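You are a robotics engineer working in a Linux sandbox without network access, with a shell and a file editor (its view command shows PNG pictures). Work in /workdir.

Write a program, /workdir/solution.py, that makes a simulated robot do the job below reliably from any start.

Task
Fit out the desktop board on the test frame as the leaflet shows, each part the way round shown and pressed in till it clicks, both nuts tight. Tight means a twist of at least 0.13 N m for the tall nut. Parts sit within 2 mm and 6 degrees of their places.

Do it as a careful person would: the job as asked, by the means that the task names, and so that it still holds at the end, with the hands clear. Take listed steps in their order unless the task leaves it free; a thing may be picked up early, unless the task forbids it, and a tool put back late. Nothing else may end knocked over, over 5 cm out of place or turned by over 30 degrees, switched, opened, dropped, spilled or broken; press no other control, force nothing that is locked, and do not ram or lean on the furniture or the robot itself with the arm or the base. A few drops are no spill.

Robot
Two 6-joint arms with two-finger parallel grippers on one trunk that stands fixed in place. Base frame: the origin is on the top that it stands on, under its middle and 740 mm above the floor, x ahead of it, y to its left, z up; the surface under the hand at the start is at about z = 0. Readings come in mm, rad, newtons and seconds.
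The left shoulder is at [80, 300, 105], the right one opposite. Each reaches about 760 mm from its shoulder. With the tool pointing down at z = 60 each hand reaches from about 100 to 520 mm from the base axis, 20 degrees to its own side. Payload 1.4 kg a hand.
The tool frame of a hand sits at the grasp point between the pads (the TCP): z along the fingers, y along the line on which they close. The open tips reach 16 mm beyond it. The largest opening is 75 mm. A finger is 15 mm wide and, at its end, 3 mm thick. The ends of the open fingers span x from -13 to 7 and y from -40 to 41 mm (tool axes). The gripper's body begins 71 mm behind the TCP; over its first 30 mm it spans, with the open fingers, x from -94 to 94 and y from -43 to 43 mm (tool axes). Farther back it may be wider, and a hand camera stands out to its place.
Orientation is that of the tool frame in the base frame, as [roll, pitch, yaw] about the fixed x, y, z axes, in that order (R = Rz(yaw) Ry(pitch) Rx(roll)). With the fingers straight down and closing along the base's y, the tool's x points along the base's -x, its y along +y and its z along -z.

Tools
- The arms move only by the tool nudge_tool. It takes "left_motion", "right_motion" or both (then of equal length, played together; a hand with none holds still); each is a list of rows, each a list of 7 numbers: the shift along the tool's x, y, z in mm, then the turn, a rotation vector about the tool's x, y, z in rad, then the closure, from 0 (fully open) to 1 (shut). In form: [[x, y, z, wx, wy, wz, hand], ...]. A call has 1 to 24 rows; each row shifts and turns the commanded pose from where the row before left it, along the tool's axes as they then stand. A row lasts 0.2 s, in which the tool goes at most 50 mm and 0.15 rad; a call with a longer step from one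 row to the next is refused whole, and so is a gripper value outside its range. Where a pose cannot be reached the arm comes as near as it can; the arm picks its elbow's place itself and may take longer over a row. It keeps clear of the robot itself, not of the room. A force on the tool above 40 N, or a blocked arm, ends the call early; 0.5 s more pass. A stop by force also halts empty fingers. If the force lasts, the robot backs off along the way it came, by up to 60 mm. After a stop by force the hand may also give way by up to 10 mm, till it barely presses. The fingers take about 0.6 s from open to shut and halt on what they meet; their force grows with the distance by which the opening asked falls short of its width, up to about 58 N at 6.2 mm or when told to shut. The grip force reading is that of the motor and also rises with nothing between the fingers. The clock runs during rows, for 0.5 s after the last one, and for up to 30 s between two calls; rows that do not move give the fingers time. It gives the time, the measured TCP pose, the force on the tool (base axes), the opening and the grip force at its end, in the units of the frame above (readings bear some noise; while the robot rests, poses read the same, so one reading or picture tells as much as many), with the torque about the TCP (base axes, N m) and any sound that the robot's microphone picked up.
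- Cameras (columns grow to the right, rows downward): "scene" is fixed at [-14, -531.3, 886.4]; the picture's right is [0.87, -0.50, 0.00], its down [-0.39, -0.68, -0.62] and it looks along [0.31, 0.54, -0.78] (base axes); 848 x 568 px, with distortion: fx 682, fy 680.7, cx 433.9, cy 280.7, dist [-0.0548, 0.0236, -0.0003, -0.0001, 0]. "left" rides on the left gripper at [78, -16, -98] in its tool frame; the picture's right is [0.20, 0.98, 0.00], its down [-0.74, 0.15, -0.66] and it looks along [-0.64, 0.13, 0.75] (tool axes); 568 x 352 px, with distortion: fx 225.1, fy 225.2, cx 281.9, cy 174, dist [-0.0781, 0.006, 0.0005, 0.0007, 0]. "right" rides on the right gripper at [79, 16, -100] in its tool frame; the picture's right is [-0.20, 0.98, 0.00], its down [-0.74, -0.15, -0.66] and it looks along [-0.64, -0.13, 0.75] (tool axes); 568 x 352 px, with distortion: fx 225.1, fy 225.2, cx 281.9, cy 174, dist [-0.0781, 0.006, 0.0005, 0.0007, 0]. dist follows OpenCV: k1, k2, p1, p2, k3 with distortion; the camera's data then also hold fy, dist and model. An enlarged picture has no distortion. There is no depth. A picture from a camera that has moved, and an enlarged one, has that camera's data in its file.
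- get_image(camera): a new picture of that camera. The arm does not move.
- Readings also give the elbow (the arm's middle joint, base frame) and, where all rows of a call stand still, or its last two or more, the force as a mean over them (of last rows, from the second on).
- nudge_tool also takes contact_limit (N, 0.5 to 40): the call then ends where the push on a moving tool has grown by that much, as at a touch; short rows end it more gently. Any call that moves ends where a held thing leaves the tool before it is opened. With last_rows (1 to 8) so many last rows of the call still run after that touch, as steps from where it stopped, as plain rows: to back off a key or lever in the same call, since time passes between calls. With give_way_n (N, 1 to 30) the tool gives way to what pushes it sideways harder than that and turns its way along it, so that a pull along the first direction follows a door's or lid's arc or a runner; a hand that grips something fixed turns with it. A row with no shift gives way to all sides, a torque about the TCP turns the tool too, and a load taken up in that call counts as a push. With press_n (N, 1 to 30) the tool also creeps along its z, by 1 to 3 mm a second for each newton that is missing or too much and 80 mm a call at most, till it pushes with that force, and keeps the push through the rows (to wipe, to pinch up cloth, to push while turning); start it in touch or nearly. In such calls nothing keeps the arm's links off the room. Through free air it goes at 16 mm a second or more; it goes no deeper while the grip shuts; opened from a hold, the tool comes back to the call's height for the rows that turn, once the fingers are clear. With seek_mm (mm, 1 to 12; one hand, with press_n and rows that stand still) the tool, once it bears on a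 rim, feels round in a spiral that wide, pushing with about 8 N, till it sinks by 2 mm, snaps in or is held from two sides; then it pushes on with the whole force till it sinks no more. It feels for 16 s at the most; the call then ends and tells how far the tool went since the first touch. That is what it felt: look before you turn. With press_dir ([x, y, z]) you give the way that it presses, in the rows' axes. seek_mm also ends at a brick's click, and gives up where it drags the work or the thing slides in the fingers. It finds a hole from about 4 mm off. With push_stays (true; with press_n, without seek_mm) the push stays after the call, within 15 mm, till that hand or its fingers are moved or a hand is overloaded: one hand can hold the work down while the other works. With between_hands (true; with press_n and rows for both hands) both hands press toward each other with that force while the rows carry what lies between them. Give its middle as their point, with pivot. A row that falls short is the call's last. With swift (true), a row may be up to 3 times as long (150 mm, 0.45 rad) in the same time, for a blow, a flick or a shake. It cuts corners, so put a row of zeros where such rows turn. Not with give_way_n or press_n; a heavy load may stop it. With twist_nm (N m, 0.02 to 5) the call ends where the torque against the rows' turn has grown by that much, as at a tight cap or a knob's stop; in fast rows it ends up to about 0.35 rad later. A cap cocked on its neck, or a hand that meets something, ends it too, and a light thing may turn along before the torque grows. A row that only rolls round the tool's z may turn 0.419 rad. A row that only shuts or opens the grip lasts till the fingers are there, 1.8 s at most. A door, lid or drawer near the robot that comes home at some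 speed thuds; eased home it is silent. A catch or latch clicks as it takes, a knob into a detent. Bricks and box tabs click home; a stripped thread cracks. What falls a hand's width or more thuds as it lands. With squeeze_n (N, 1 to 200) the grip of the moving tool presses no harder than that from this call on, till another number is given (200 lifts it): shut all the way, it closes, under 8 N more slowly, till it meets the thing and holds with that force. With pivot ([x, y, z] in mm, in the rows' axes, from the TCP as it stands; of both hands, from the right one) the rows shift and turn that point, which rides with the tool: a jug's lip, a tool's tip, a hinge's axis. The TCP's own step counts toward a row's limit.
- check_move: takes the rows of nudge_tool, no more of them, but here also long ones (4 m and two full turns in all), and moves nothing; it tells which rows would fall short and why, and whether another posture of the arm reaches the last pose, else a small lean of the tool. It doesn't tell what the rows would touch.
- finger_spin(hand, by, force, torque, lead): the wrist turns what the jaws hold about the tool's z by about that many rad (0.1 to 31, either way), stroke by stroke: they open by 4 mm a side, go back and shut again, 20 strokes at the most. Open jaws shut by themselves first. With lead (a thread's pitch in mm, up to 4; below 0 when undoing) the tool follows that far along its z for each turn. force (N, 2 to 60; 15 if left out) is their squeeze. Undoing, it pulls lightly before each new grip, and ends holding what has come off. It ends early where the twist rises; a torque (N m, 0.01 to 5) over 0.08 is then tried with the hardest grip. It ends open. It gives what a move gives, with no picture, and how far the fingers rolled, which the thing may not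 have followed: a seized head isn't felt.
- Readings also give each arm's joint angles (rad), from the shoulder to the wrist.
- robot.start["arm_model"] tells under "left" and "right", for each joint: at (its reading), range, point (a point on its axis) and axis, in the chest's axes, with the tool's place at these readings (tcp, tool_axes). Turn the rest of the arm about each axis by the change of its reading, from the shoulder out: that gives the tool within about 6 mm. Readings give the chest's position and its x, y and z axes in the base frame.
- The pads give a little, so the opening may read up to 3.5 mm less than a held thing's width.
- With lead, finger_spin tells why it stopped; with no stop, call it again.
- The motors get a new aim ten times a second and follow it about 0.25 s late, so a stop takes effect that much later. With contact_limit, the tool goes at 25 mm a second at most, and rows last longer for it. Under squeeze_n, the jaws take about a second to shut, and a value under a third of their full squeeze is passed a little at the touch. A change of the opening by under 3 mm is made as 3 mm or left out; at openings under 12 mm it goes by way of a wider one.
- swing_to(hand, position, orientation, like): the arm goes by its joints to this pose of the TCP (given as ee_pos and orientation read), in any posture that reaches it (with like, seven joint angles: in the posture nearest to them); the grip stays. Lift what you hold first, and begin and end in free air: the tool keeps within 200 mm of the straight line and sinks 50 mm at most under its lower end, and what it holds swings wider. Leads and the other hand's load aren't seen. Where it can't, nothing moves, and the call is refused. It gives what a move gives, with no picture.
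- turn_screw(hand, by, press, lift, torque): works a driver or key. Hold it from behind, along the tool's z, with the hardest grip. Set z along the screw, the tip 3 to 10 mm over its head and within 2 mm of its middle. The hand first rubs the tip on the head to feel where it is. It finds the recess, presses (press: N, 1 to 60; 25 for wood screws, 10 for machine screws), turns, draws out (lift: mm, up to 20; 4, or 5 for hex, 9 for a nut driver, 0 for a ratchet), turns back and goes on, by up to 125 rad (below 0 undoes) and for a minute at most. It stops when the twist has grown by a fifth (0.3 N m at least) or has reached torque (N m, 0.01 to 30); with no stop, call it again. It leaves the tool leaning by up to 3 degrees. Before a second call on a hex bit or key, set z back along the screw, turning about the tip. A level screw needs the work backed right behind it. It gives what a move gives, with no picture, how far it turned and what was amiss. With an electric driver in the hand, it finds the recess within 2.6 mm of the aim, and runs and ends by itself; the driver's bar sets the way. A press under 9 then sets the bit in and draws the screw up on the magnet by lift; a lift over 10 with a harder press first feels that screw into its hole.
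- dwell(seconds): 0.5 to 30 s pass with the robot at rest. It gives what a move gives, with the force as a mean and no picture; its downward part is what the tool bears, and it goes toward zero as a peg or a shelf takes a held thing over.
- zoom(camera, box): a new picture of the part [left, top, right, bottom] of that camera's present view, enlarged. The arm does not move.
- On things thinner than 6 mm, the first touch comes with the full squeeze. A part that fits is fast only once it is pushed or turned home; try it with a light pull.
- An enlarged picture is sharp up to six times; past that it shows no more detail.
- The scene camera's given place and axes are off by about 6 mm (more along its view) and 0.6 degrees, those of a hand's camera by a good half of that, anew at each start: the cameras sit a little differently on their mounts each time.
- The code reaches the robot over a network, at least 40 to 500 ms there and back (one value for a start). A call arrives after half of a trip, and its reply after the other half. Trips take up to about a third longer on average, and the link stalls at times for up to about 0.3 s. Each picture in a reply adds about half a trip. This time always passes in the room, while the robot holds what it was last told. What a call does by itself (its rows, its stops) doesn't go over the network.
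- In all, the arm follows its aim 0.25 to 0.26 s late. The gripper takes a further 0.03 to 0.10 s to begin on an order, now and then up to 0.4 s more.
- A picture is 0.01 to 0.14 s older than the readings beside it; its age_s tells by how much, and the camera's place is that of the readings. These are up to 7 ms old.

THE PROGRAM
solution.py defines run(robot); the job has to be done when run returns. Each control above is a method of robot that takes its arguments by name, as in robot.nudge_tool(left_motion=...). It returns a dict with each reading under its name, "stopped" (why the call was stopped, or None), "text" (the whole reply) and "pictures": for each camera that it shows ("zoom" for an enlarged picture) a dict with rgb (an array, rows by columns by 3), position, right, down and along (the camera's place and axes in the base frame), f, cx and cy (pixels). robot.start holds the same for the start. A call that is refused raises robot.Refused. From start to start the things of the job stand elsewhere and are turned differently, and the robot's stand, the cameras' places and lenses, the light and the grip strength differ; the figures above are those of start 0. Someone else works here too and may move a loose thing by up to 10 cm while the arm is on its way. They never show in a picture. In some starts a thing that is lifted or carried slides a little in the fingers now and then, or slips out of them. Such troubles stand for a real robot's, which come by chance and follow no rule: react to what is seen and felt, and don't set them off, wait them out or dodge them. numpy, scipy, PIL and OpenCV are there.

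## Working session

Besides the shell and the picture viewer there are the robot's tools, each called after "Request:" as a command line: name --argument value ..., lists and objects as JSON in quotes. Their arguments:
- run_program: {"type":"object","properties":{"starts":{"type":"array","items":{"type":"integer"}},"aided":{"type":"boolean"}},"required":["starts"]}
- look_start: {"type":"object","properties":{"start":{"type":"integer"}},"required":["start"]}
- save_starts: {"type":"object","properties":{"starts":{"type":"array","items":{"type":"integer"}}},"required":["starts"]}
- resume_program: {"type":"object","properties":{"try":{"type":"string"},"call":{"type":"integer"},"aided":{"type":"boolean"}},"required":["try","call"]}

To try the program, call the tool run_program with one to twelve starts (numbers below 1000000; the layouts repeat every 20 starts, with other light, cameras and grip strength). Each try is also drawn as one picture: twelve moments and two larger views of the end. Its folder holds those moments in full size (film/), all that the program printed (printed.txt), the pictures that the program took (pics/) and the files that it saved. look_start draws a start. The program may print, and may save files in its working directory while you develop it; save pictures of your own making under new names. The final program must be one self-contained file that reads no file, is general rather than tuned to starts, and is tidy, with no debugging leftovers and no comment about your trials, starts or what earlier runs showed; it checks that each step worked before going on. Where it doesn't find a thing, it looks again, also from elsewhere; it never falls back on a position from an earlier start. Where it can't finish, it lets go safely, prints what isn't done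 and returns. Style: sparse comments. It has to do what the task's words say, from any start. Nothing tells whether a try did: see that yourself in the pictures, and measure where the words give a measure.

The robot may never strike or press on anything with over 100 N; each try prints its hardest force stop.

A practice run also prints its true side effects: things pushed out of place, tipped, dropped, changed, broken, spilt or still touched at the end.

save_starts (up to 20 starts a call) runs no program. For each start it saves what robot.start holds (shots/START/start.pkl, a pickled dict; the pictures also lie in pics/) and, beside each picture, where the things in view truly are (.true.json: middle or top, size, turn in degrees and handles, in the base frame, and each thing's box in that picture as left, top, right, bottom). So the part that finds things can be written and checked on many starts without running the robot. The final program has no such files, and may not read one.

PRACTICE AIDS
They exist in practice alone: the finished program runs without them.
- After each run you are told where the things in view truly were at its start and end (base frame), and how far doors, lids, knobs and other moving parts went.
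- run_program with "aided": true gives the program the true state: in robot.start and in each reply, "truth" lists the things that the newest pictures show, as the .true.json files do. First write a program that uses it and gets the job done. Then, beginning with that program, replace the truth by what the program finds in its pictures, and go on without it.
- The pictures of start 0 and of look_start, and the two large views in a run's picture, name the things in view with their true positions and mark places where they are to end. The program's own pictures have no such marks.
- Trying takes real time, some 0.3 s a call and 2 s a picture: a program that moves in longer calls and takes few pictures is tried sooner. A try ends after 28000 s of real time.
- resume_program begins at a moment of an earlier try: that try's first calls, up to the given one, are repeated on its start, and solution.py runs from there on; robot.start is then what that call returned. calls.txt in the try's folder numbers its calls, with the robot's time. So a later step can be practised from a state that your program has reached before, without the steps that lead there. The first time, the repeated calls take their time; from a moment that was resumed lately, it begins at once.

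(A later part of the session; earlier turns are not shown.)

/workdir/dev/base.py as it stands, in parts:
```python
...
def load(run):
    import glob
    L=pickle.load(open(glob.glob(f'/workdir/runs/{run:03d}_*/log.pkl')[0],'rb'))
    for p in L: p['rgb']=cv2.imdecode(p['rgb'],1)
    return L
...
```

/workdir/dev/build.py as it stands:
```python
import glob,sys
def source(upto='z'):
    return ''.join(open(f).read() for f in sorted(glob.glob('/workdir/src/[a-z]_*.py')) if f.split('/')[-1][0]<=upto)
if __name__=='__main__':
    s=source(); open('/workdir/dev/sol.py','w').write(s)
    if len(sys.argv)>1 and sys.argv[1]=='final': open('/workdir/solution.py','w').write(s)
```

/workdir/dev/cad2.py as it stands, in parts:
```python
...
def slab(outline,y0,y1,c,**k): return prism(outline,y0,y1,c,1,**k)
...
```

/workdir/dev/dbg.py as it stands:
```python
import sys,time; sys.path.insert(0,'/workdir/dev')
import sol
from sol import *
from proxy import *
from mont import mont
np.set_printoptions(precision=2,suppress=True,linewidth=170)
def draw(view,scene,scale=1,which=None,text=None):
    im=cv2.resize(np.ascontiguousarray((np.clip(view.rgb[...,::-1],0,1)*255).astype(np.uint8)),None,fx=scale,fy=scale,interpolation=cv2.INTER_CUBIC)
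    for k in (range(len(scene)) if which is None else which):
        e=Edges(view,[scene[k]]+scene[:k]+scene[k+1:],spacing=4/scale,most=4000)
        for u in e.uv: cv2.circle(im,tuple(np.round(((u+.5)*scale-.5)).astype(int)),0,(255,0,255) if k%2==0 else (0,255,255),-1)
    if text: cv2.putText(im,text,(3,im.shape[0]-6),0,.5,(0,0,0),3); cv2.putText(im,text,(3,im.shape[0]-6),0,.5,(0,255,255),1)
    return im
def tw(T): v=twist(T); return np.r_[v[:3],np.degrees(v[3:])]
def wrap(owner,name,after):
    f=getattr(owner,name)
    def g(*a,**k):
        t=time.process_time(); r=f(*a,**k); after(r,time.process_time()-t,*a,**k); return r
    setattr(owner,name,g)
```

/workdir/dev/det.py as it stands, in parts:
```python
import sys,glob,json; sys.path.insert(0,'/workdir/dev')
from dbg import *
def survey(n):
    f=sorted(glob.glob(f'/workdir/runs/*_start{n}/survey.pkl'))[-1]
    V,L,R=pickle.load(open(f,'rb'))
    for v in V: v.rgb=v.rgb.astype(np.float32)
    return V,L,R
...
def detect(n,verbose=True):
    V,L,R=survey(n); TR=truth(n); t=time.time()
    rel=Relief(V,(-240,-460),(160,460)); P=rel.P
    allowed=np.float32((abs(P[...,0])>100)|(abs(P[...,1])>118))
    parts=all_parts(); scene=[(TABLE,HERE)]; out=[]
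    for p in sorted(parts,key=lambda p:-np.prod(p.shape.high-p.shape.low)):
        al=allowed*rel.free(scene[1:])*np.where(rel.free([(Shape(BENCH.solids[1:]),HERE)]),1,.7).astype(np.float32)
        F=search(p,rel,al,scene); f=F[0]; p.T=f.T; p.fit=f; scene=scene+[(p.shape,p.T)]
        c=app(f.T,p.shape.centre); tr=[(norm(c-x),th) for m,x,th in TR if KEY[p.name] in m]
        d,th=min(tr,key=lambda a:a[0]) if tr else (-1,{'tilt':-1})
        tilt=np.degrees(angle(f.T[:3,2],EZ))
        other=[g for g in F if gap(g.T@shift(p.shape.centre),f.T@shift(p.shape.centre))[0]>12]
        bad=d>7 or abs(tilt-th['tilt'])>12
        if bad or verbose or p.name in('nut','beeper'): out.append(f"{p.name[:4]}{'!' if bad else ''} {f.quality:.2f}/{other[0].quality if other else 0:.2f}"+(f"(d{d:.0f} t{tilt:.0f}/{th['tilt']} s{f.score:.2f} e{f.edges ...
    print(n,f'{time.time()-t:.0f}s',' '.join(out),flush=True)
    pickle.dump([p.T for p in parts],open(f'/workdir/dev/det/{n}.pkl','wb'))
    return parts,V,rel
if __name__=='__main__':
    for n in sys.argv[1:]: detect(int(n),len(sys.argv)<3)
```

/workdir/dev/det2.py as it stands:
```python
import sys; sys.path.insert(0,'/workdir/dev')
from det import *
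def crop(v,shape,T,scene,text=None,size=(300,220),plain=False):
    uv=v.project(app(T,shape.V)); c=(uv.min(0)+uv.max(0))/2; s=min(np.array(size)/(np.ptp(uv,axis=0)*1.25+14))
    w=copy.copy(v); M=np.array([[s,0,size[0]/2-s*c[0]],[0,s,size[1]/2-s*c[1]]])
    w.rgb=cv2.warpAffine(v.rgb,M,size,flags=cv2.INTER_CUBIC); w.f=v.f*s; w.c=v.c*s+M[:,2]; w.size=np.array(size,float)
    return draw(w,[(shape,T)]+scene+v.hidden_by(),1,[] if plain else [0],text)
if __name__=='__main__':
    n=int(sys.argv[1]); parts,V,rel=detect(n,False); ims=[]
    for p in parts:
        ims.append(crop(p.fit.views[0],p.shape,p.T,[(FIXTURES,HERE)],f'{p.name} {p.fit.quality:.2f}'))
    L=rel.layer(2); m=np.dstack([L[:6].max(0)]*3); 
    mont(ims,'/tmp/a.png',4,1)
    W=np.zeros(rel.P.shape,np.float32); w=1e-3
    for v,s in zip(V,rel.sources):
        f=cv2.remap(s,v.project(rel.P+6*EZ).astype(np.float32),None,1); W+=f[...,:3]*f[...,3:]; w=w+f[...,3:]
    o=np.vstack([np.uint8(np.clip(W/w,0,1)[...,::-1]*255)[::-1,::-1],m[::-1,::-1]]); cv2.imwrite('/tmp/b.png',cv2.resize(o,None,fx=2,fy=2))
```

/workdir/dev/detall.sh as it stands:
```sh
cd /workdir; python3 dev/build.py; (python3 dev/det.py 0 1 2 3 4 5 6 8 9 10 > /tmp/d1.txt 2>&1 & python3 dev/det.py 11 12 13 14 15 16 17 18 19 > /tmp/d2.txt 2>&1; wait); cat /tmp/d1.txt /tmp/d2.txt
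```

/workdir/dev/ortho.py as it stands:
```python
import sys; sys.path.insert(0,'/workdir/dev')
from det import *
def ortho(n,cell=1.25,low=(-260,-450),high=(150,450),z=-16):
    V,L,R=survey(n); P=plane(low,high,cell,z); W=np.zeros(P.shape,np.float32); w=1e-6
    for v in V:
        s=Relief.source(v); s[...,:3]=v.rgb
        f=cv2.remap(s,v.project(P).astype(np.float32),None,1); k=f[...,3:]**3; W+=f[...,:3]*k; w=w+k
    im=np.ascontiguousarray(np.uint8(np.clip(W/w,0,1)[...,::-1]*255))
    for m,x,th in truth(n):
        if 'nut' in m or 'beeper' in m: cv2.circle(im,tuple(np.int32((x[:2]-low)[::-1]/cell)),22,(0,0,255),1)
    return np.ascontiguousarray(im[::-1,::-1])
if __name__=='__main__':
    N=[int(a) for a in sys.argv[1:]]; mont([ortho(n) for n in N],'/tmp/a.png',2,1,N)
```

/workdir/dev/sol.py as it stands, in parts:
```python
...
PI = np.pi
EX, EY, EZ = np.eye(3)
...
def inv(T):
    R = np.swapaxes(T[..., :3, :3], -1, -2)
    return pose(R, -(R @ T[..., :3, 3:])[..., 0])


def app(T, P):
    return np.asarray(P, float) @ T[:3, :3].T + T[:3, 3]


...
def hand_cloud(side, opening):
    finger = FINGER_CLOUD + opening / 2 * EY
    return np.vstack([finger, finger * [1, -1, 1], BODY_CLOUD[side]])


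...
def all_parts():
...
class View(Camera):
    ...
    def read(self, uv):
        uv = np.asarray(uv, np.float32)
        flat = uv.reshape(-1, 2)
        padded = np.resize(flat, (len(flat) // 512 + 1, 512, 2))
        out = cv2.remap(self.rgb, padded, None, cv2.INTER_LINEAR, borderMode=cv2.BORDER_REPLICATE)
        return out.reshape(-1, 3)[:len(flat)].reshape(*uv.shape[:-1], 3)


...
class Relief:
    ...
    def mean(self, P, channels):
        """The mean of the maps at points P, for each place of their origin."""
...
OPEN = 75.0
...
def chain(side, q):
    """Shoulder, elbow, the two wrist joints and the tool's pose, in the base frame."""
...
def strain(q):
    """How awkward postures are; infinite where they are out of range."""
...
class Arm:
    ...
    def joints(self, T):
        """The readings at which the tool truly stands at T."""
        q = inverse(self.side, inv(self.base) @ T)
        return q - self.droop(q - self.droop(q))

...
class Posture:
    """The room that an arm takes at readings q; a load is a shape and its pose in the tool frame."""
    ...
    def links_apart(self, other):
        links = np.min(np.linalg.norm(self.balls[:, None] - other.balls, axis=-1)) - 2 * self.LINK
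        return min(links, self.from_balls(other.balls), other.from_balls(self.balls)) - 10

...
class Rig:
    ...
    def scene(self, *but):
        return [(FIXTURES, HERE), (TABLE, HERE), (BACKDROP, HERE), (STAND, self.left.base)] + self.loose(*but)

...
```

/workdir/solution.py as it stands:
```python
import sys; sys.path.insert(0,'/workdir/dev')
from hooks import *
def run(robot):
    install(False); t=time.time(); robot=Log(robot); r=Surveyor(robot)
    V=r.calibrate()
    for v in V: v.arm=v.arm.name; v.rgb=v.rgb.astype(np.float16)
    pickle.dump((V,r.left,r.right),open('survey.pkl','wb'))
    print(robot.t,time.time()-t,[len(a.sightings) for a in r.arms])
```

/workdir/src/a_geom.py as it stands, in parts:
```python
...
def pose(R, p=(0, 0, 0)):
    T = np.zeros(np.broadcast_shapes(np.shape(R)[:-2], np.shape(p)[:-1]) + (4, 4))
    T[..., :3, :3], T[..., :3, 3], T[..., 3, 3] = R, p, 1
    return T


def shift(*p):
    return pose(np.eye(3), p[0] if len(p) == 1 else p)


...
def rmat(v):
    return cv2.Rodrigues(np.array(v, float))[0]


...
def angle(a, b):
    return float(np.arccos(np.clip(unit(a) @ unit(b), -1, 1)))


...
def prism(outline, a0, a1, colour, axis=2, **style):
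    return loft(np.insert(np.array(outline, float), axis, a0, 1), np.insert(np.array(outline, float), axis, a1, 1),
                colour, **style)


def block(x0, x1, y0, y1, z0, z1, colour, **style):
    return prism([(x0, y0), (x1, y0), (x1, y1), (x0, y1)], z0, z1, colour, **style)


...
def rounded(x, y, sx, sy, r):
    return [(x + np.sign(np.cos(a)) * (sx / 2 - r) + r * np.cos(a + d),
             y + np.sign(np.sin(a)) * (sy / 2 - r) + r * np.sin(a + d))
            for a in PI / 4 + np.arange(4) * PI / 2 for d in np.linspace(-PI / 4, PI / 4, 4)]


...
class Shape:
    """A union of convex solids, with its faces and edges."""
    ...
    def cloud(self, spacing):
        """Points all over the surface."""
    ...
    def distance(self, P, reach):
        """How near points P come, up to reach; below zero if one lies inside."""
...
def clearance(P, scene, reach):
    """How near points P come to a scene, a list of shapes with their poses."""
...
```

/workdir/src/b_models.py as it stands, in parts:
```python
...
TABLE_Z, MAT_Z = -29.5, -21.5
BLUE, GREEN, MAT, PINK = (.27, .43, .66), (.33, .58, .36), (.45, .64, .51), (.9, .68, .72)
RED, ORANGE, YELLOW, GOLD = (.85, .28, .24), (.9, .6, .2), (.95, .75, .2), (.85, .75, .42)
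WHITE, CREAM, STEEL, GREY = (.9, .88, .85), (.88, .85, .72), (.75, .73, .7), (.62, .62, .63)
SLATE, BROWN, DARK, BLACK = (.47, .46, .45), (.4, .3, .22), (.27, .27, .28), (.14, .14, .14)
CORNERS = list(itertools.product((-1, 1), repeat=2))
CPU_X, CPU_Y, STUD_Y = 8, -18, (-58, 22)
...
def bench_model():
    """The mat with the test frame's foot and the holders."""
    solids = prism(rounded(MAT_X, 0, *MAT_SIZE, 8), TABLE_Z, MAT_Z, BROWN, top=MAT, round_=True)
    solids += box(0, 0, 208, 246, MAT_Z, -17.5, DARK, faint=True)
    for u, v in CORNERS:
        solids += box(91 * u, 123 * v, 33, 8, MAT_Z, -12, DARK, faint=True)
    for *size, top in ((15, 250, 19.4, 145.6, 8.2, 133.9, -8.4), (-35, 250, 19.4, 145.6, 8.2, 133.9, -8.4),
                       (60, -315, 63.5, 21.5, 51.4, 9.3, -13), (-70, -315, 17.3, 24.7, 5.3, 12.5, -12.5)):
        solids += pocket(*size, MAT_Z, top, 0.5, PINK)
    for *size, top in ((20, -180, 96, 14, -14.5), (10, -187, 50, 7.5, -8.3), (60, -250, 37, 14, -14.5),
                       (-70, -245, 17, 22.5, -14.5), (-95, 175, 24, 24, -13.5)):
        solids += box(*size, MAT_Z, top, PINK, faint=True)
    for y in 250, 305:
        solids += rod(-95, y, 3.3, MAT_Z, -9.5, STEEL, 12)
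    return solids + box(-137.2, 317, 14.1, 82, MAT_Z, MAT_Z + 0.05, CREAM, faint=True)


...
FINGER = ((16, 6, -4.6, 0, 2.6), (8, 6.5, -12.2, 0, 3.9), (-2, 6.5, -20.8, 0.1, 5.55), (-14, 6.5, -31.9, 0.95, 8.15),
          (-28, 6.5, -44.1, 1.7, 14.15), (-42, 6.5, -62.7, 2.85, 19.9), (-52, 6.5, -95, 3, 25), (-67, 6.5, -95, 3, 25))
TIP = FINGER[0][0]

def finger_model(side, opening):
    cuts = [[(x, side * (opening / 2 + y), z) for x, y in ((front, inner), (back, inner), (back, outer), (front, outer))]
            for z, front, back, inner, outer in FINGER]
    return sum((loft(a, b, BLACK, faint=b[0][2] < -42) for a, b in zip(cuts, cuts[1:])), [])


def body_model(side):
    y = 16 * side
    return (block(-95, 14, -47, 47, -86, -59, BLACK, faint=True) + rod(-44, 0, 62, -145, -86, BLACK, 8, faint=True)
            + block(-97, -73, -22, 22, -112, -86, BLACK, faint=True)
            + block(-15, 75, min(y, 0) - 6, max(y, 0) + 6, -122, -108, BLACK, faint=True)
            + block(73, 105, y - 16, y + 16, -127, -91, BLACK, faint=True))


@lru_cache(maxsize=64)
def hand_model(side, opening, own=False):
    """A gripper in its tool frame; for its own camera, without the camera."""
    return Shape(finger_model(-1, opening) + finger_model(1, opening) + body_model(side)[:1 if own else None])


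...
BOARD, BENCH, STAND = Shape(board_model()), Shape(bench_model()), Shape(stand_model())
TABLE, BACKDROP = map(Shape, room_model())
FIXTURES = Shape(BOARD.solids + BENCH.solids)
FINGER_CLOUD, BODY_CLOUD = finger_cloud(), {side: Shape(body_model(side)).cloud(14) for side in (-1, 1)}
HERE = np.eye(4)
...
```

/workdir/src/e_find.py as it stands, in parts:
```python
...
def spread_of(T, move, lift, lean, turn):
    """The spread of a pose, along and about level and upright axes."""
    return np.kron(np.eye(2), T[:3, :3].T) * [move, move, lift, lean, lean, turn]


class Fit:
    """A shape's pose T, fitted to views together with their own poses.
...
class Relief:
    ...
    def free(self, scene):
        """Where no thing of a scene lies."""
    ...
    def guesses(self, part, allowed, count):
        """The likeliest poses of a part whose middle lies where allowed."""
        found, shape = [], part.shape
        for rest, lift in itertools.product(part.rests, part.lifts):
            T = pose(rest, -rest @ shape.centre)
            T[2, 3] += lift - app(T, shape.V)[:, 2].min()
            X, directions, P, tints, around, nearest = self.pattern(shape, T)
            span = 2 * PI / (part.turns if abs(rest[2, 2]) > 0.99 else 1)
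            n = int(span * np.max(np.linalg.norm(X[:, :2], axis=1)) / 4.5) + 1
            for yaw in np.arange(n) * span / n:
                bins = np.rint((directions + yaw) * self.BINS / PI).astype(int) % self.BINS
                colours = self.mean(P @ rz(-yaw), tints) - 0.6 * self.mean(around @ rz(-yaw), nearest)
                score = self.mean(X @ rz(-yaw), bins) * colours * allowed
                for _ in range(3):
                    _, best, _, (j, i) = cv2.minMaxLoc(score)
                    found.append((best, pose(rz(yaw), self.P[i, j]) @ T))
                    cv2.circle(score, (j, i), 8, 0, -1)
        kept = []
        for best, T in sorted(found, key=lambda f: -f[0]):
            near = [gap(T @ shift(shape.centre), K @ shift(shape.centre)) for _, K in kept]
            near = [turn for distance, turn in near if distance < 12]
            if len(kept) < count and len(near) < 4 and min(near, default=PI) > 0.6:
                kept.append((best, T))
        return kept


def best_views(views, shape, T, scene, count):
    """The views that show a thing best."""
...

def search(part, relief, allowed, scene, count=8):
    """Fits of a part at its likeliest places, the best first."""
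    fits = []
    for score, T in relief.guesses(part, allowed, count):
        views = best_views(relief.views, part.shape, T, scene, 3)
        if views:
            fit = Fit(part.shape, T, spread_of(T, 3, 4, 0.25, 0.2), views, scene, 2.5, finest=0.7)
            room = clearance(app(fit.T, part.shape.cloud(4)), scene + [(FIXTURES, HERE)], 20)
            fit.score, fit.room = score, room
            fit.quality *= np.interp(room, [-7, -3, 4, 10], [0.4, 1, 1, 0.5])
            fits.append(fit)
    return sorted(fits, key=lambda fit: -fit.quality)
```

View /tmp/c.png

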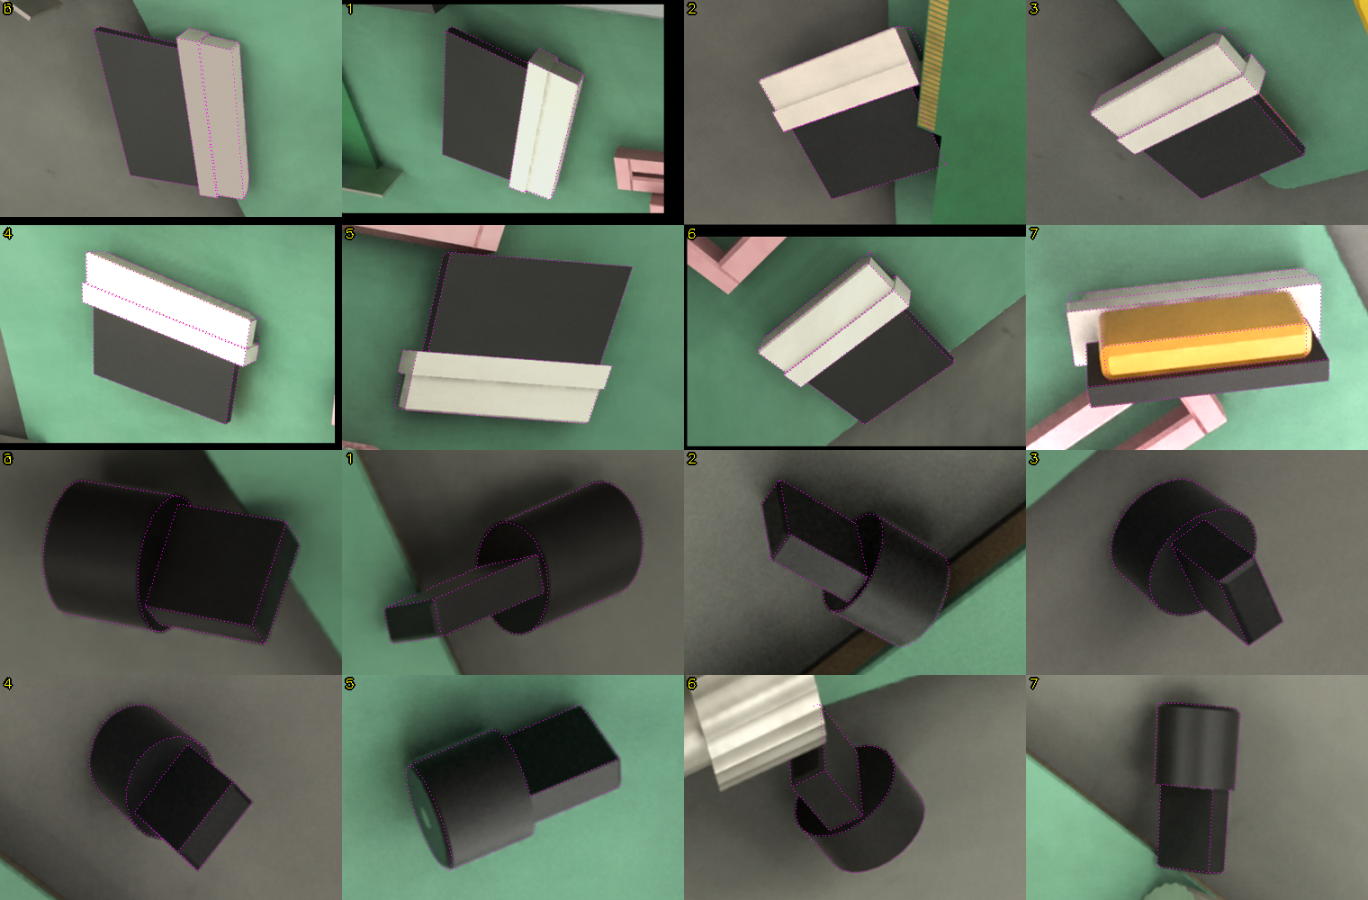

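```bash
cd /workdir
cat > src/c_parts.py <<'E'


# ---------------------------------------------------------------- parts
# A part's frame has the axes that it has when fitted, and sits at the middle of its foot.

UP, DOWN, FACES, ENDS = np.eye(3), rx(PI), [rx(PI / 2), rx(-PI / 2)], [ry(PI / 2), ry(-PI / 2)]
LEVEL = rz(np.arange(12) * PI / 12)[..., 0]


class Grip:
    """A way to hold a part: the tool's pose G in the part's frame, and the width between the pads."""

    def __init__(self, G, width, cost, fits):
        self.G, self.width, self.cost, self.fits = G, width, cost, fits

    def moved(self, G):
        return Grip(G, self.width, self.cost, self.fits)


def pinches(point, axes, width, reaches=(8, 4.5), cost=0.0, fits=False):
    """Grips from all round a closing axis, whose fingertips reach so far beyond the point."""
    grips = []
    for y, k, reach, flip in itertools.product(np.reshape(axes, (-1, 3)), range(24), reaches, (1, -1)):
        z = rmat(y * k * PI / 12) @ (EY if y[2] else -EZ)
        G = pose(np.c_[np.cross(flip * y, z), flip * y, z], point) @ shift(1, 0, reach - TIP)
        grips.append(Grip(G, width, cost + 0.08 * (reaches[0] - reach), fits))
    return grips


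class Part:
    """A thing to fit, at one of its seats; its foot meets the socket entry mm above the seat.

    It looks alike when turned about z by one of its turns. Rests are the ways it may lie, holders where it may stand.
    """
    name, solids, grips, seats, rests, holders, turns, entry = "", [], [], [], [UP], [], 1, 0.0

    def __init__(self):
        self.shape, self.twins = Shape(self.solids), pose(rz(np.arange(self.turns) * 2 * PI / self.turns))
        self.T = self.spread = self.seat = self.holder = self.in_hand = self.grip = None
        self.done = False


class Processor(Part):
    name, seats, holders, entry = "processor", [(CPU_X, CPU_Y, 4)], [(-95, 175, -13.5)], 2.6
    solids = (prism([(-18.75, -18.75), (18.75, -18.75), (18.75, 18.75), (-12.75, 18.75), (-18.75, 12.75)], 0, 1.1, GREEN)
              + prism([(-12.75, 18.75), (-18.75, 12.75), (-18.75, 8.2), (-8.2, 18.75)], 1.1, 1.15, ORANGE)
              + prism(rounded(0, 0, 27.5, 27.5, 3.2), 1.1, 4, WHITE, round_=True))
    grips = pinches((0, 0, 0.6), [EX, EY], 37.5, (1.6,), fits=True)


class Cooler(Part):
    name, seats, turns, entry = "cooler", [(CPU_X, CPU_Y, 8)], 2, 11
    solids = box(0, 0, 54, 54, 0, 30.2, STEEL, top=GREY) + box(0, 0, 16.2, 94, 1, 3.2, STEEL)
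    for y in -40, 40:
        solids += rod(0, y, 4.9, 3.2, 3.25, DARK, 12)
    for u, v in CORNERS:
        solids += box(22.6 * u, 26.1 * v, 8.6, 1.6, 30.2, 34, DARK) + box(26.1 * u, 22.6 * v, 1.6, 8.6, 30.2, 34, DARK)
    grips = pinches((0, 0, 23), EX, 54, (7,), fits=True) + pinches((0, 0, 23), EY, 54, (7,), 0.3, True)


class Nut(Part):
    name, seats, turns, entry = "nut", [(CPU_X, y, 11.2) for y in STUD_Y], 24, 8.7
    rests, holders = [ry(1.25), ry(1.5), ry(1.8), UP, DOWN], [(-95, y, MAT_Z) for y in (250, 305)]
    solids = rod(0, 0, 11, 0, 32, STEEL) + rod(0, 0, 17.5, 32, 44, STEEL) + rod(0, 0, 4.6, -0.05, 44.05, DARK, 12)
    grips = (pinches((0, 0, 38), LEVEL, 17.5, (7, 4.5), fits=True) + pinches((0, 0, 22), LEVEL, 11)
             + pinches((0, 0, 14), LEVEL, 11, cost=0.2))


class Fan(Part):
    name, seats, turns, entry = "fan", [(CPU_X, CPU_Y, 38.2)], 4, 3.8
    solids = (prism(rounded(0, 0, 50, 50, 3.2), 0, 15, BLACK, round_=True) + rod(0, 0, 46.8, 15, 15.03, BLACK, 28)
              + rod(0, 0, 18.7, 15, 15.06, RED))
    grips = pinches((0, 0, 9.5), [EX, EY], 50, (5.5,), fits=True)


class Memory(Part):
    name, seats, entry = "memory stick", [(-46, -24, 1), (-71, -24, 1)], 16
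    rests, holders = ENDS, [(x, 250, MAT_Z) for x in (15, -35)]
    solids = (box(0, 0, 1.3, 133, 0, 31, GREEN) + box(0, 0, 6.6, 126, 7.3, 32, RED)
              + box(0, 37, 5.5, 38.2, 32, 32.05, WHITE) + box(0, 37, 6.7, 38.2, 13.2, 27.1, WHITE))
    grips = pinches((0, 0, 24), EX, 6.6, (8,), fits=True) + pinches((0, 0, 16), EZ, 32, (4,), 1.0)
    for y in -35, 35:
        grips += pinches((0, y, 24), EX, 6.6, (8,), 0.4) + pinches((0, y, 16), EZ, 32, (4, 2.5), 1.2)


class Power(Part):
    name, seats, rests, holders, entry = "power module", [(30, -90, 2)], [UP] + FACES, [(60, -315, MAT_Z)], 9
    solids = (box(0, 0, 50.9, 8.6, 0, 9.2, WHITE) + box(0, 0, 52, 11, 9.2, 15, WHITE)
              + block(-23, 23, -5.1, -1.1, 15, 38, BLACK) + block(-19, 19, -1.1, 5.2, 16.5, 36, ORANGE))
    grips = (pinches((0, 0, 28), EY, 10.3, (8,), fits=True) + pinches((0, -3, 28), EX, 46, (6, 2.5), 0.5, True)
             + pinches((0, 0, 9), EX, 52, (7, 4, 2.5), 0.2))
    for x in -15, 15:
        grips += pinches((x, 0, 9), EY, 11, (6,), 0.4) + pinches((x, -2.5, 19), EZ, 38, (6, 2.5), 0.8)


class Boot(Part):
    name, seats, rests, holders, turns, entry = "boot stick", [(68, -38, 2)], ENDS[:1], [(-70, -315, MAT_Z)], 2, 10.5
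    solids = box(0, 0, 4.5, 12, 0, 11.2, STEEL) + prism(rounded(0, 0, 9.1, 18.3, 3.5), 11.2, 48, YELLOW, round_=True)
    grips = (pinches((0, 0, 39), EX, 9.1, (8,), fits=True) + pinches((0, 0, 39), EY, 18.3, (8, 3.5), 0.3, True)
             + pinches((0, 0, 18), EX, 9.1, cost=0.3) + pinches((0, 0, 18), EY, 18.3, (8, 3.5), 0.3))


class Beeper(Part):
    name, seats, holders, turns, entry = "beeper", [(68, 25, 1)], [(-70, -245, MAT_Z)], 2, 8
    rests = [ry(lean) @ rz(roll) for lean in (1.35, 1.57, 1.9) for roll in (0, 0.8, 1.6, 2.4)] + [UP, DOWN]
    solids = box(0, 0, 4, 10, 0, 11.8, BLACK) + rod(0, 0, 12, 11.8, 22.5, BLACK)
    grips = (pinches((0, 0, 17.5), LEVEL, 12, (4.5,), fits=True) + pinches((0, 0, 4.8), EX, 4, (6, 4))
             + pinches((0, 0, 4.8), EY, 10, (4,), 0.3))


class Graphics(Part):
    name, seats, rests, holders, entry = "graphics card", [(8, 66, 2)], FACES, [(20, -180, MAT_Z)], 7.6
    solids = (block(-42, 28.6, -0.8, 0.8, 0, 5.4, GOLD) + block(31.4, 42, -0.8, 0.8, 0, 5.4, GOLD)
              + box(0, 0, 84, 1.6, 5.4, 7.8, GREEN) + block(-72.2, 68, -0.8, 0.8, 7.8, 60, GREEN)
              + block(-44.4, 27.7, -10.7, -0.8, 14, 56.7, BLACK) + block(56, 68, -9.2, -0.8, 19.7, 45.8, BLUE)
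              + block(68, 69.3, -15.3, 1.2, 7.9, 67.7, STEEL))
    grips = pinches((0, -4.95, 49), EY, 11.5, (8,), fits=True) + pinches((-8, -4.95, 21), EY, 11.5, (8,), 0.3)
    for x in -28, -8, 15:
        grips += pinches((x, 0, 30), EZ, 60, (6, 3), 0.6) + pinches((x, -7, 35.3), EZ, 42.7, (4.5,), 0.3)
    for x in -58, 42:
        grips += pinches((x, 0, 50), EY, 1.6, (8,), 1.0)
    grips += pinches((-57, 0, 33.9), EZ, 52.2, (6, 3), 1.8)


class Tester(Part):
    name, seats, rests, holders, entry = "test card", [(38, 92, 2)], FACES, [(60, -250, MAT_Z)], 7.6
    solids = (box(0, 0, 24, 1.6, 0, 7.4, GOLD) + slab(rounded(-2.7, 31.7, 55.8, 48.6, 2), -0.8, 0.8, RED, round_=True)
              + block(-16.7, 11.1, -7.2, -0.8, 34.3, 53.7, BLACK) + block(-12.7, 7.4, -2.3, -0.8, 8, 28.2, BLACK))
    grips = (pinches((0, -3.2, 46), EY, 8, (8,), fits=True) + pinches((-2.7, -0.75, 18), EY, 3.1, (8,), 0.4)
             + pinches((0, 0, 28), EZ, 56, (5, 2.5), 1.0))
    for z in 18, 32:
        grips += pinches((-2.7, 0, z), EX, 55.8, (5, 2.5), 0.6)


KINDS = Processor, Cooler, Nut, Nut, Fan, Memory, Memory, Power, Boot, Beeper, Graphics, Tester
E
python3 - <<'E'
s=open('src/b_models.py').read()
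s=s.replace('''def finger_model(side, opening):
    cuts = [[(x, side * (opening / 2 + y), z) for x, y in ((front, inner), (back, inner), (back, outer), (front, outer))]
            for z, front, back, inner, outer in FINGER]
''','''def finger_model(side, opening, sweep=0.0):
    cuts = [[(x, side * (opening / 2 + y), z)
             for x, y in ((front, inner), (back, inner), (back, outer + sweep), (front, outer + sweep))]
            for z, front, back, inner, outer in FINGER]
''')
s=s.replace('''@lru_cache(maxsize=64)
def hand_model(side, opening, own=False):
    """A gripper in its tool frame; for its own camera, without the camera."""
    return Shape(finger_model(-1, opening) + finger_model(1, opening) + body_model(side)[:1 if own else None])
''','''@lru_cache(maxsize=256)
def hand_model(side, opening, own=False, slack=0.0):
    """A gripper in its tool frame, with the room it takes to open by slack; for its own camera, without the camera."""
    return Shape(finger_model(-1, opening, slack / 2) + finger_model(1, opening, slack / 2)
                 + body_model(side)[:1 if own else None])
''')
open('src/b_models.py','w').write(s)
s=open('src/e_find.py').read()
s=s.replace('''        for rest, lift in itertools.product(part.rests, part.lifts):
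            T = pose(rest, -rest @ shape.centre)
            T[2, 3] += lift - app(T, shape.V)[:, 2].min()''','''        for rest in part.rests:
            T = pose(rest, -rest @ shape.centre)
            T[2, 3] -= app(T, shape.V)[:, 2].min()''')
s=s.replace("        return kept\n","        return [T for _, T in kept]\n")
a=s.index('def search')
s=s[:a]+'''def try_pose(shape, T, views, scene, blur=2.5, finest=0.7):
    """A fit from a rough pose, marked down where it floats or sinks into something."""
    fit = Fit(shape, T, spread_of(T, blur + 1, blur + 1, 0.25, 0.2), views, scene, blur, finest=finest)
    room = clearance(app(fit.T, shape.cloud(4)), scene + [(FIXTURES, HERE)], 20)
    fit.quality *= np.interp(room, [-9, -5, 4, 10], [0.4, 1, 1, 0.5])
    return fit


def search(part, relief, scene, allowed):
    """Fits of a part in its holders and at its likeliest other places, the best first."""
    allowed = allowed * relief.free(scene[1:]) * np.where(relief.free([(HOLDERS, HERE)]), 1, 0.7).astype(np.float32)
    guesses = [pose(rz(turn), holder) for holder in part.holders for turn in (0, PI)[:1 + part.turns % 2]]
    guesses = [T for T in guesses if clearance(app(T, part.shape.centre)[None], scene[1:], 1) > 0]
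    guesses += relief.guesses(part, allowed, 12 if part.shape.radius < 30 else 6)
    fits = [try_pose(part.shape, T, views, scene) for T in guesses
            if (views := best_views(relief.views, part.shape, T, scene, 3))]
    return sorted(fits, key=lambda fit: -fit.quality)
'''
open('src/e_find.py','w').write(s)
s=open('src/b_models.py').read()
s=s.replace("FIXTURES = Shape(BOARD.solids + BENCH.solids)","FIXTURES, HOLDERS = Shape(BOARD.solids + BENCH.solids), Shape(BENCH.solids[1:])")
s=s.replace('''(60, -315, 63.5, 21.5, 51.4, 9.3, -13), (-70, -315, 17.3, 24.7, 5.3, 12.5, -12.5)):''','''(60, -315, 63.5, 21.5, 51.4, 9.3, -13), (-70, -315, 17.3, 24.7, 5.3, 12.5, -12.5),
                       (-70, -245, 16.6, 22.5, 4.6, 10.6, -14.5)):''').replace('''                       (-70, -245, 17, 22.5, -14.5), (-95, 175, 24, 24, -13.5)):''','''                       (-95, 175, 24, 24, -13.5)):''')
open('src/b_models.py','w').write(s)
s=open('dev/det.py').read()
s=s.replace("parts=all_parts()","parts=[K() for K in KINDS]")
a=s.index('        al=allowed'); b=s.index('f=F[0]')
s=s[:a]+"        F=search(p,rel,scene,allowed); "+s[b:]
s=s.replace(" s{f.score:.2f}","")
open('dev/det.py','w').write(s)
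E
sh dev/detall.sh
```

```text
0 22s nut 0.69/0.65 nut 0.65/0.47 beep 0.53/0.40
1 22s nut 0.69/0.57 nut 0.57/0.38 beep 0.69/0.40
2 21s nut! 0.57/0.48(d1 t86/103 e0.70 c0.66) nut! 0.48/0.46(d1 t87/100 e0.62 c0.60) beep! 0.55/0.37(d0 t78/90 e0.82 c0.46)
3 22s nut 0.67/0.62 nut 0.62/0.43 beep 0.62/0.31
4 19s nut 0.70/0.62 nut 0.62/0.43 beep 0.67/0.42
5 19s nut 0.59/0.54 nut 0.54/0.43 beep 0.57/0.35
6 22s nut 0.61/0.60 nut 0.60/0.42 beep 0.67/0.43
8 19s nut 0.65/0.59 nut 0.59/0.41 beep 0.76/0.38
9 21s nut 0.70/0.69 nut 0.69/0.43 beep 0.62/0.42
10 23s nut 0.61/0.53 nut 0.53/0.45 beep 0.73/0.40
11 22s nut 0.48/0.45 nut! 0.45/0.44(d59 t78/85 e0.67 c0.45) beep 0.67/0.47
12 22s powe! 0.69/0.43(d-1 t92/-1 e0.87 c0.62) nut 0.65/0.42 nut! 0.42/0.37(d3 t72/85 e0.59 c0.50) beep 0.69/0.39
13 21s nut 0.62/0.54 nut 0.54/0.45 beep 0.61/0.32
14 23s nut 0.64/0.53 nut 0.53/0.39 beep 0.66/0.39
15 18s nut 0.60/0.54 nut 0.54/0.41 beep 0.56/0.41
16 19s nut! 0.58/0.55(d75 t83/70 e0.74 c0.61) nut 0.55/0.40 beep 0.72/0.35
17 22s nut 0.47/0.44 nut! 0.44/0.37(d38 t81/85 e0.61 c0.51) beep 0.70/0.34
18 19s nut 0.63/0.48 nut 0.48/0.42 beep 0.65/0.35
19 21s nut 0.73/0.62 nut 0.62/0.44 beep! 0.49/0.39(d-1 t176/-1 e0.66 c0.55)
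```

```bash
cd /workdir && cat > src/i_plan.py <<'E'


# ---------------------------------------------------------------- planning grips

STANDOFF, LIFT, HANDOVER = 28.0, 30.0, 1.6


def clears_part(arm, part, grip, slack):
    """Whether a hand that opens by slack touches the part with its pads only."""
    hand = hand_model(arm.side, round(grip.width + 1), slack=slack)
    return hand.distance(app(inv(grip.G), part.shape.cloud(2.5)), 1) > 0.1


def hands_apart(arm, grip, other):
    """The room between two hands on one part."""
    if grip.G[:3, 2] @ other.G[:3, 2] > 0.6:
        return -1.0
    M, rooms = inv(grip.G) @ other.G, []
    for side, a, b, T in (arm.side, grip, other, M), (-arm.side, other, grip, inv(M)):
        hand = hand_model(side, round(a.width), slack=12.0)
        rooms.append(hand.distance(app(T, hand_cloud(-side, b.width)), 8))
        if rooms[-1] < 1.5:
            break
    return min(rooms)


class Planner(Surveyor):
    """Chooses grips: one to pick a part up, one to fit it, and handovers between them."""

    def access(self, arm, part, T, grip, scene):
        """The cost of a grip on a part at T, and how wide to open for it."""
        tool = T @ grip.G
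        q = arm.joints(np.array([tool, tool @ shift(0, 0, -STANDOFF), shift(0, 0, LIFT) @ tool]))
        cost, best = grip.cost + np.mean(strain(q)), (np.inf, None)
        if np.isfinite(cost) and Posture(arm, q[0], grip.width).room(scene, 2) > 0.4:
            for slack, extra in (16.0, 0), (10.0, 0.15), (6.0, 0.5):
                opening = min(grip.width + slack, OPEN)
                if cost + extra < best[0] and clears_part(arm, part, grip, slack):
                    room = Posture(arm, q[0], opening).room(scene, 4)
                    if room > 0.4:
                        best = min(best, (cost + extra + 0.5 / room - 0.125, opening))
        return best

    def options(self, arm, part, T, grips, fitting, most):
        """Costs of the grips that an arm can have on a part at T, the cheapest first."""
        if not grips:
            return []
        scene, tools = self.scene(part), T @ np.array([grip.G for grip in grips])
        lean = np.arccos(np.clip(-tools[:, 2, 2], -1, 1))
        penalty = np.where(lean < part.lean, 4 * lean ** 2, np.inf) if fitting else lean ** 2
        rough = np.nan_to_num(penalty + strain(arm.joints(tools)) + [grip.cost for grip in grips], nan=np.inf,
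                              posinf=np.inf)
        found = []
        for k in np.argsort(rough):
            if len(found) == most or rough[k] == np.inf:
                break
            cost = self.access(arm, part, T, grips[k], scene)[0]
            if cost < np.inf:
                found.append((cost + penalty[k], grips[k]))
        return sorted(found, key=lambda option: option[0])

    def meeting(self, arm, part, grip, other):
        """Where the part can pass from the arm's grip to the other arm's: the cost and the part's pose."""
        chance = np.random.default_rng(1)
        T = arm.base @ pose(Rotation.random(6000, chance).as_matrix(),
                            chance.uniform([140, -110, 130], [300, 110, 260], (6000, 3))) @ shift(-part.shape.centre)
        back = shift(0, 0, -STANDOFF - 10)
        q = [hand.joints(T @ g.G @ move) for move in (HERE, back) for hand, g in ((arm, grip), (arm.other, other))]
        cost = sum(map(strain, q)) / 2 + 0.1 * sum(np.sum((j[:, 4:] - [PI / 2, 0]) ** 2, 1) for j in q[:2])
        cost = np.nan_to_num(cost + (T[:, 2, 3] - 100) / 400, nan=np.inf, posinf=np.inf)
        scene = self.scene(part)
        for k in np.argsort(cost)[:60]:
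            if cost[k] < np.inf:
                a, b = Posture(arm, q[0][k], grip.width), Posture(arm.other, q[1][k], other.width + 16)
                if (min(a.cloud[:, 2].min(), b.cloud[:, 2].min()) > 45 and a.links_apart(b) > 5
                        and min(a.room(scene, 25), b.room(scene, 25)) >= 25):
                    return 0.5 * cost[k], T[k]
        return np.inf, None

    def plan(self, part):
        """The cheapest chain of (arm, grip) from where the part is to its seat."""
        ends, starts, best = {}, {}, (np.inf, None)
        for arm in self.arms:
            found = self.options(arm, part, part.seat, [grip for grip in part.grips if grip.fits], True, 48 // part.turns)
            ends[arm] = [(cost, grip.moved(S @ grip.G)) for cost, grip in found for S in part.twins]
            if part.holder is None:
                starts[arm] = self.options(arm, part, part.T, part.grips, False, 120)
                costs = {grip: cost - grip.cost for cost, grip in ends[arm]}
                direct = [(cost + costs[grip], grip) for cost, grip in self.options(arm, part, part.T, list(costs), False, 40)]
            else:
                starts[arm] = [(0.0, part.grip)] * (part.holder is arm)
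                direct = [(cost - 1, part.grip) for cost, _ in self.endings(part)] * (part.holder is arm)
            for cost, grip in direct:
                best = min(best, (cost, [(arm, grip)]), key=lambda plan: plan[0])

        @lru_cache(maxsize=None)
        def passing(arm, grip, other):
            room = hands_apart(arm, grip, other)
            return HANDOVER + 2 / room - 0.25 if room >= 1.5 else np.inf

        def consider(cost, links):
            nonlocal best
            for check in passing, lambda arm, a, b: self.meeting(arm, part, a, b)[0]:
                for (arm, a), (_, b) in zip(links, links[1:]):
                    if cost < best[0]:
                        cost += check(arm, a, b)
            if cost < best[0]:
                best = cost, links

        for arm in self.arms:
            pairs = [(a + b, first, last) for a, first in starts[arm] for b, last in ends[arm.other]]
            for cost, first, last in sorted(pairs, key=lambda pair: pair[0])[:2500]:
                if cost + HANDOVER + 0.25 < best[0]:
                    consider(cost, [(arm, first), (arm.other, last)])
        for arm in self.arms:
            if starts[arm] and ends[arm] and starts[arm][0][0] + ends[arm][0][0] + 2 * HANDOVER + 0.5 < best[0]:
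                middles = [part.grips[k] for k in self.chance.permutation(len(part.grips))[:400]]
                middles = [grip for grip in middles if clears_part(arm.other, part, grip, 10.0)]
                chains = [(a + middle.cost + b, first, middle, last) for a, first in starts[arm][:40:4]
                          for middle in middles for b, last in ends[arm][:24:3]]
                for cost, first, middle, last in sorted(chains, key=lambda chain: chain[0]):
                    if cost + 2 * HANDOVER + 0.8 < best[0]:
                        consider(cost, [(arm, first), (arm.other, middle), (arm, last)])
        self.cost = best[0]
        return best[1]

    def endings(self, part):
        """The ways to seat a part as it is held: their costs, and its grip as seen from the seat."""
        grips = [part.grip.moved(S @ part.grip.G) for S in part.twins if part.grip.fits]
        return self.options(part.holder, part, part.seat, grips, True, 24)
E
python3 - <<'E'
s=open('src/c_parts.py').read()
s=s.replace('''    name, solids, grips, seats, rests, holders, turns, entry = "", [], [], [], [UP], [], 1, 0.0
''','''    name, solids, grips, seats, rests, holders, turns, entry, lean = "", [], [], [], [UP], [], 1, 0.0, 0.7
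''').replace('''name, seats, turns, entry = "nut", [(CPU_X, y, 11.2) for y in STUD_Y], 24, 8.7''','''name, seats, turns, entry, lean = "nut", [(CPU_X, y, 11.2) for y in STUD_Y], 24, 8.7, 0.2''')
open('src/c_parts.py','w').write(s)
E
python3 dev/build.py; cat > dev/pl.py <<'E'
import sys; sys.path.insert(0,'/workdir/dev')
from det import *
def gs(g): 
    p=app(g.G,[-1,0,TIP]); return f"tip{np.round(p).astype(int)} z{np.round(g.G[:3,2],1)} w{g.width}".replace('  ',' ').replace('[ ','[').replace(' 0. ',' 0 ')
def world(n):
    V,L,R=survey(n); r=Planner.__new__(Planner); r.left,r.right=r.arms=L,R; r.chance=np.random.default_rng(0)
    r.things=[K() for K in KINDS]
    for p,T in zip(r.things,pickle.load(open(f'/workdir/dev/det/{n}.pkl','rb'))): p.T=T
    for k,p in enumerate(r.things): p.seat=shift(p.seats[sum(type(o) is type(p) for o in r.things[:k])])
    return r
if __name__=='__main__':
  for n in sys.argv[1:]:
    r=world(int(n)); out=[]; t0=time.time()
    for p in r.things:
        t=time.time(); pl=r.plan(p)
        if len(sys.argv)==2: print(p.name,f'{r.cost:.2f} {time.time()-t:.1f}s',pl and [a.name[0]+' '+gs(g) for a,g in pl])
        out.append(f"{p.name[:3]} "+(''.join(a.name[0] for a,g in pl)+f"{r.cost:.1f}/{np.degrees(angle(pl[-1][1].G[:3,2],-EZ)):.0f}" if pl else 'NONE'))
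        p.T=p.seat
    print(n,f'{time.time()-t0:.0f}s',' '.join(out),flush=True)
E
python3 dev/pl.py 0
```

```text
processor inf 0.1s None
cooler 0.34 0.2s ['l tip[0 -2 16] z[0. -0.3 -1. ] w54']
nut 3.37 3.8s ['l tip[4 0 23] z[1. -0.  0.3] w11', 'r tip[0 0 31] z[0. 0 -1.] w17.5']
nut 4.07 1.9s ['l tip[4 0 15] z[1. -0.  0.3] w11', 'r tip[0 0 31] z[0. 0 -1.] w17.5']
fan 0.51 0.2s ['l tip[0 -1 4] z[0. -0.3 -1. ] w50']
memory stick 0.36 0.4s ['l tip[0 0 16] z[0. 0 -1.] w6.6']
memory stick 0.16 0.3s ['l tip[0 0 16] z[0. 0 -1.] w6.6']
power module 4.18 0.5s ['r tip[0 2 9] z[0. 1. -0.] w52', 'l tip[4 0 21] z[0.5 0 -0.9] w10.3']
boot stick 0.40 0.3s ['r tip[0 -2 31] z[-0. -0.3 -1. ] w9.1']
beeper inf 0.7s None
graphics card 3.32 0.7s ['r tip[-28 -3 30] z[-0. -1. 0.] w60', 'l tip[2 -5 41] z[0.3 0 -1. ] w11.5']
test card 1.77 0.3s ['r tip[4 -3 39] z[0.5 0 -0.9] w8']
0 10s pro NONE coo l0.3/15 nut lr3.4/0 nut lr4.1/0 fan l0.5/15 mem l0.4/0 mem l0.2/0 pow rl4.2/30 boo r0.4/15 bee NONE gra rl3.3/15 tes r1.8/30
```

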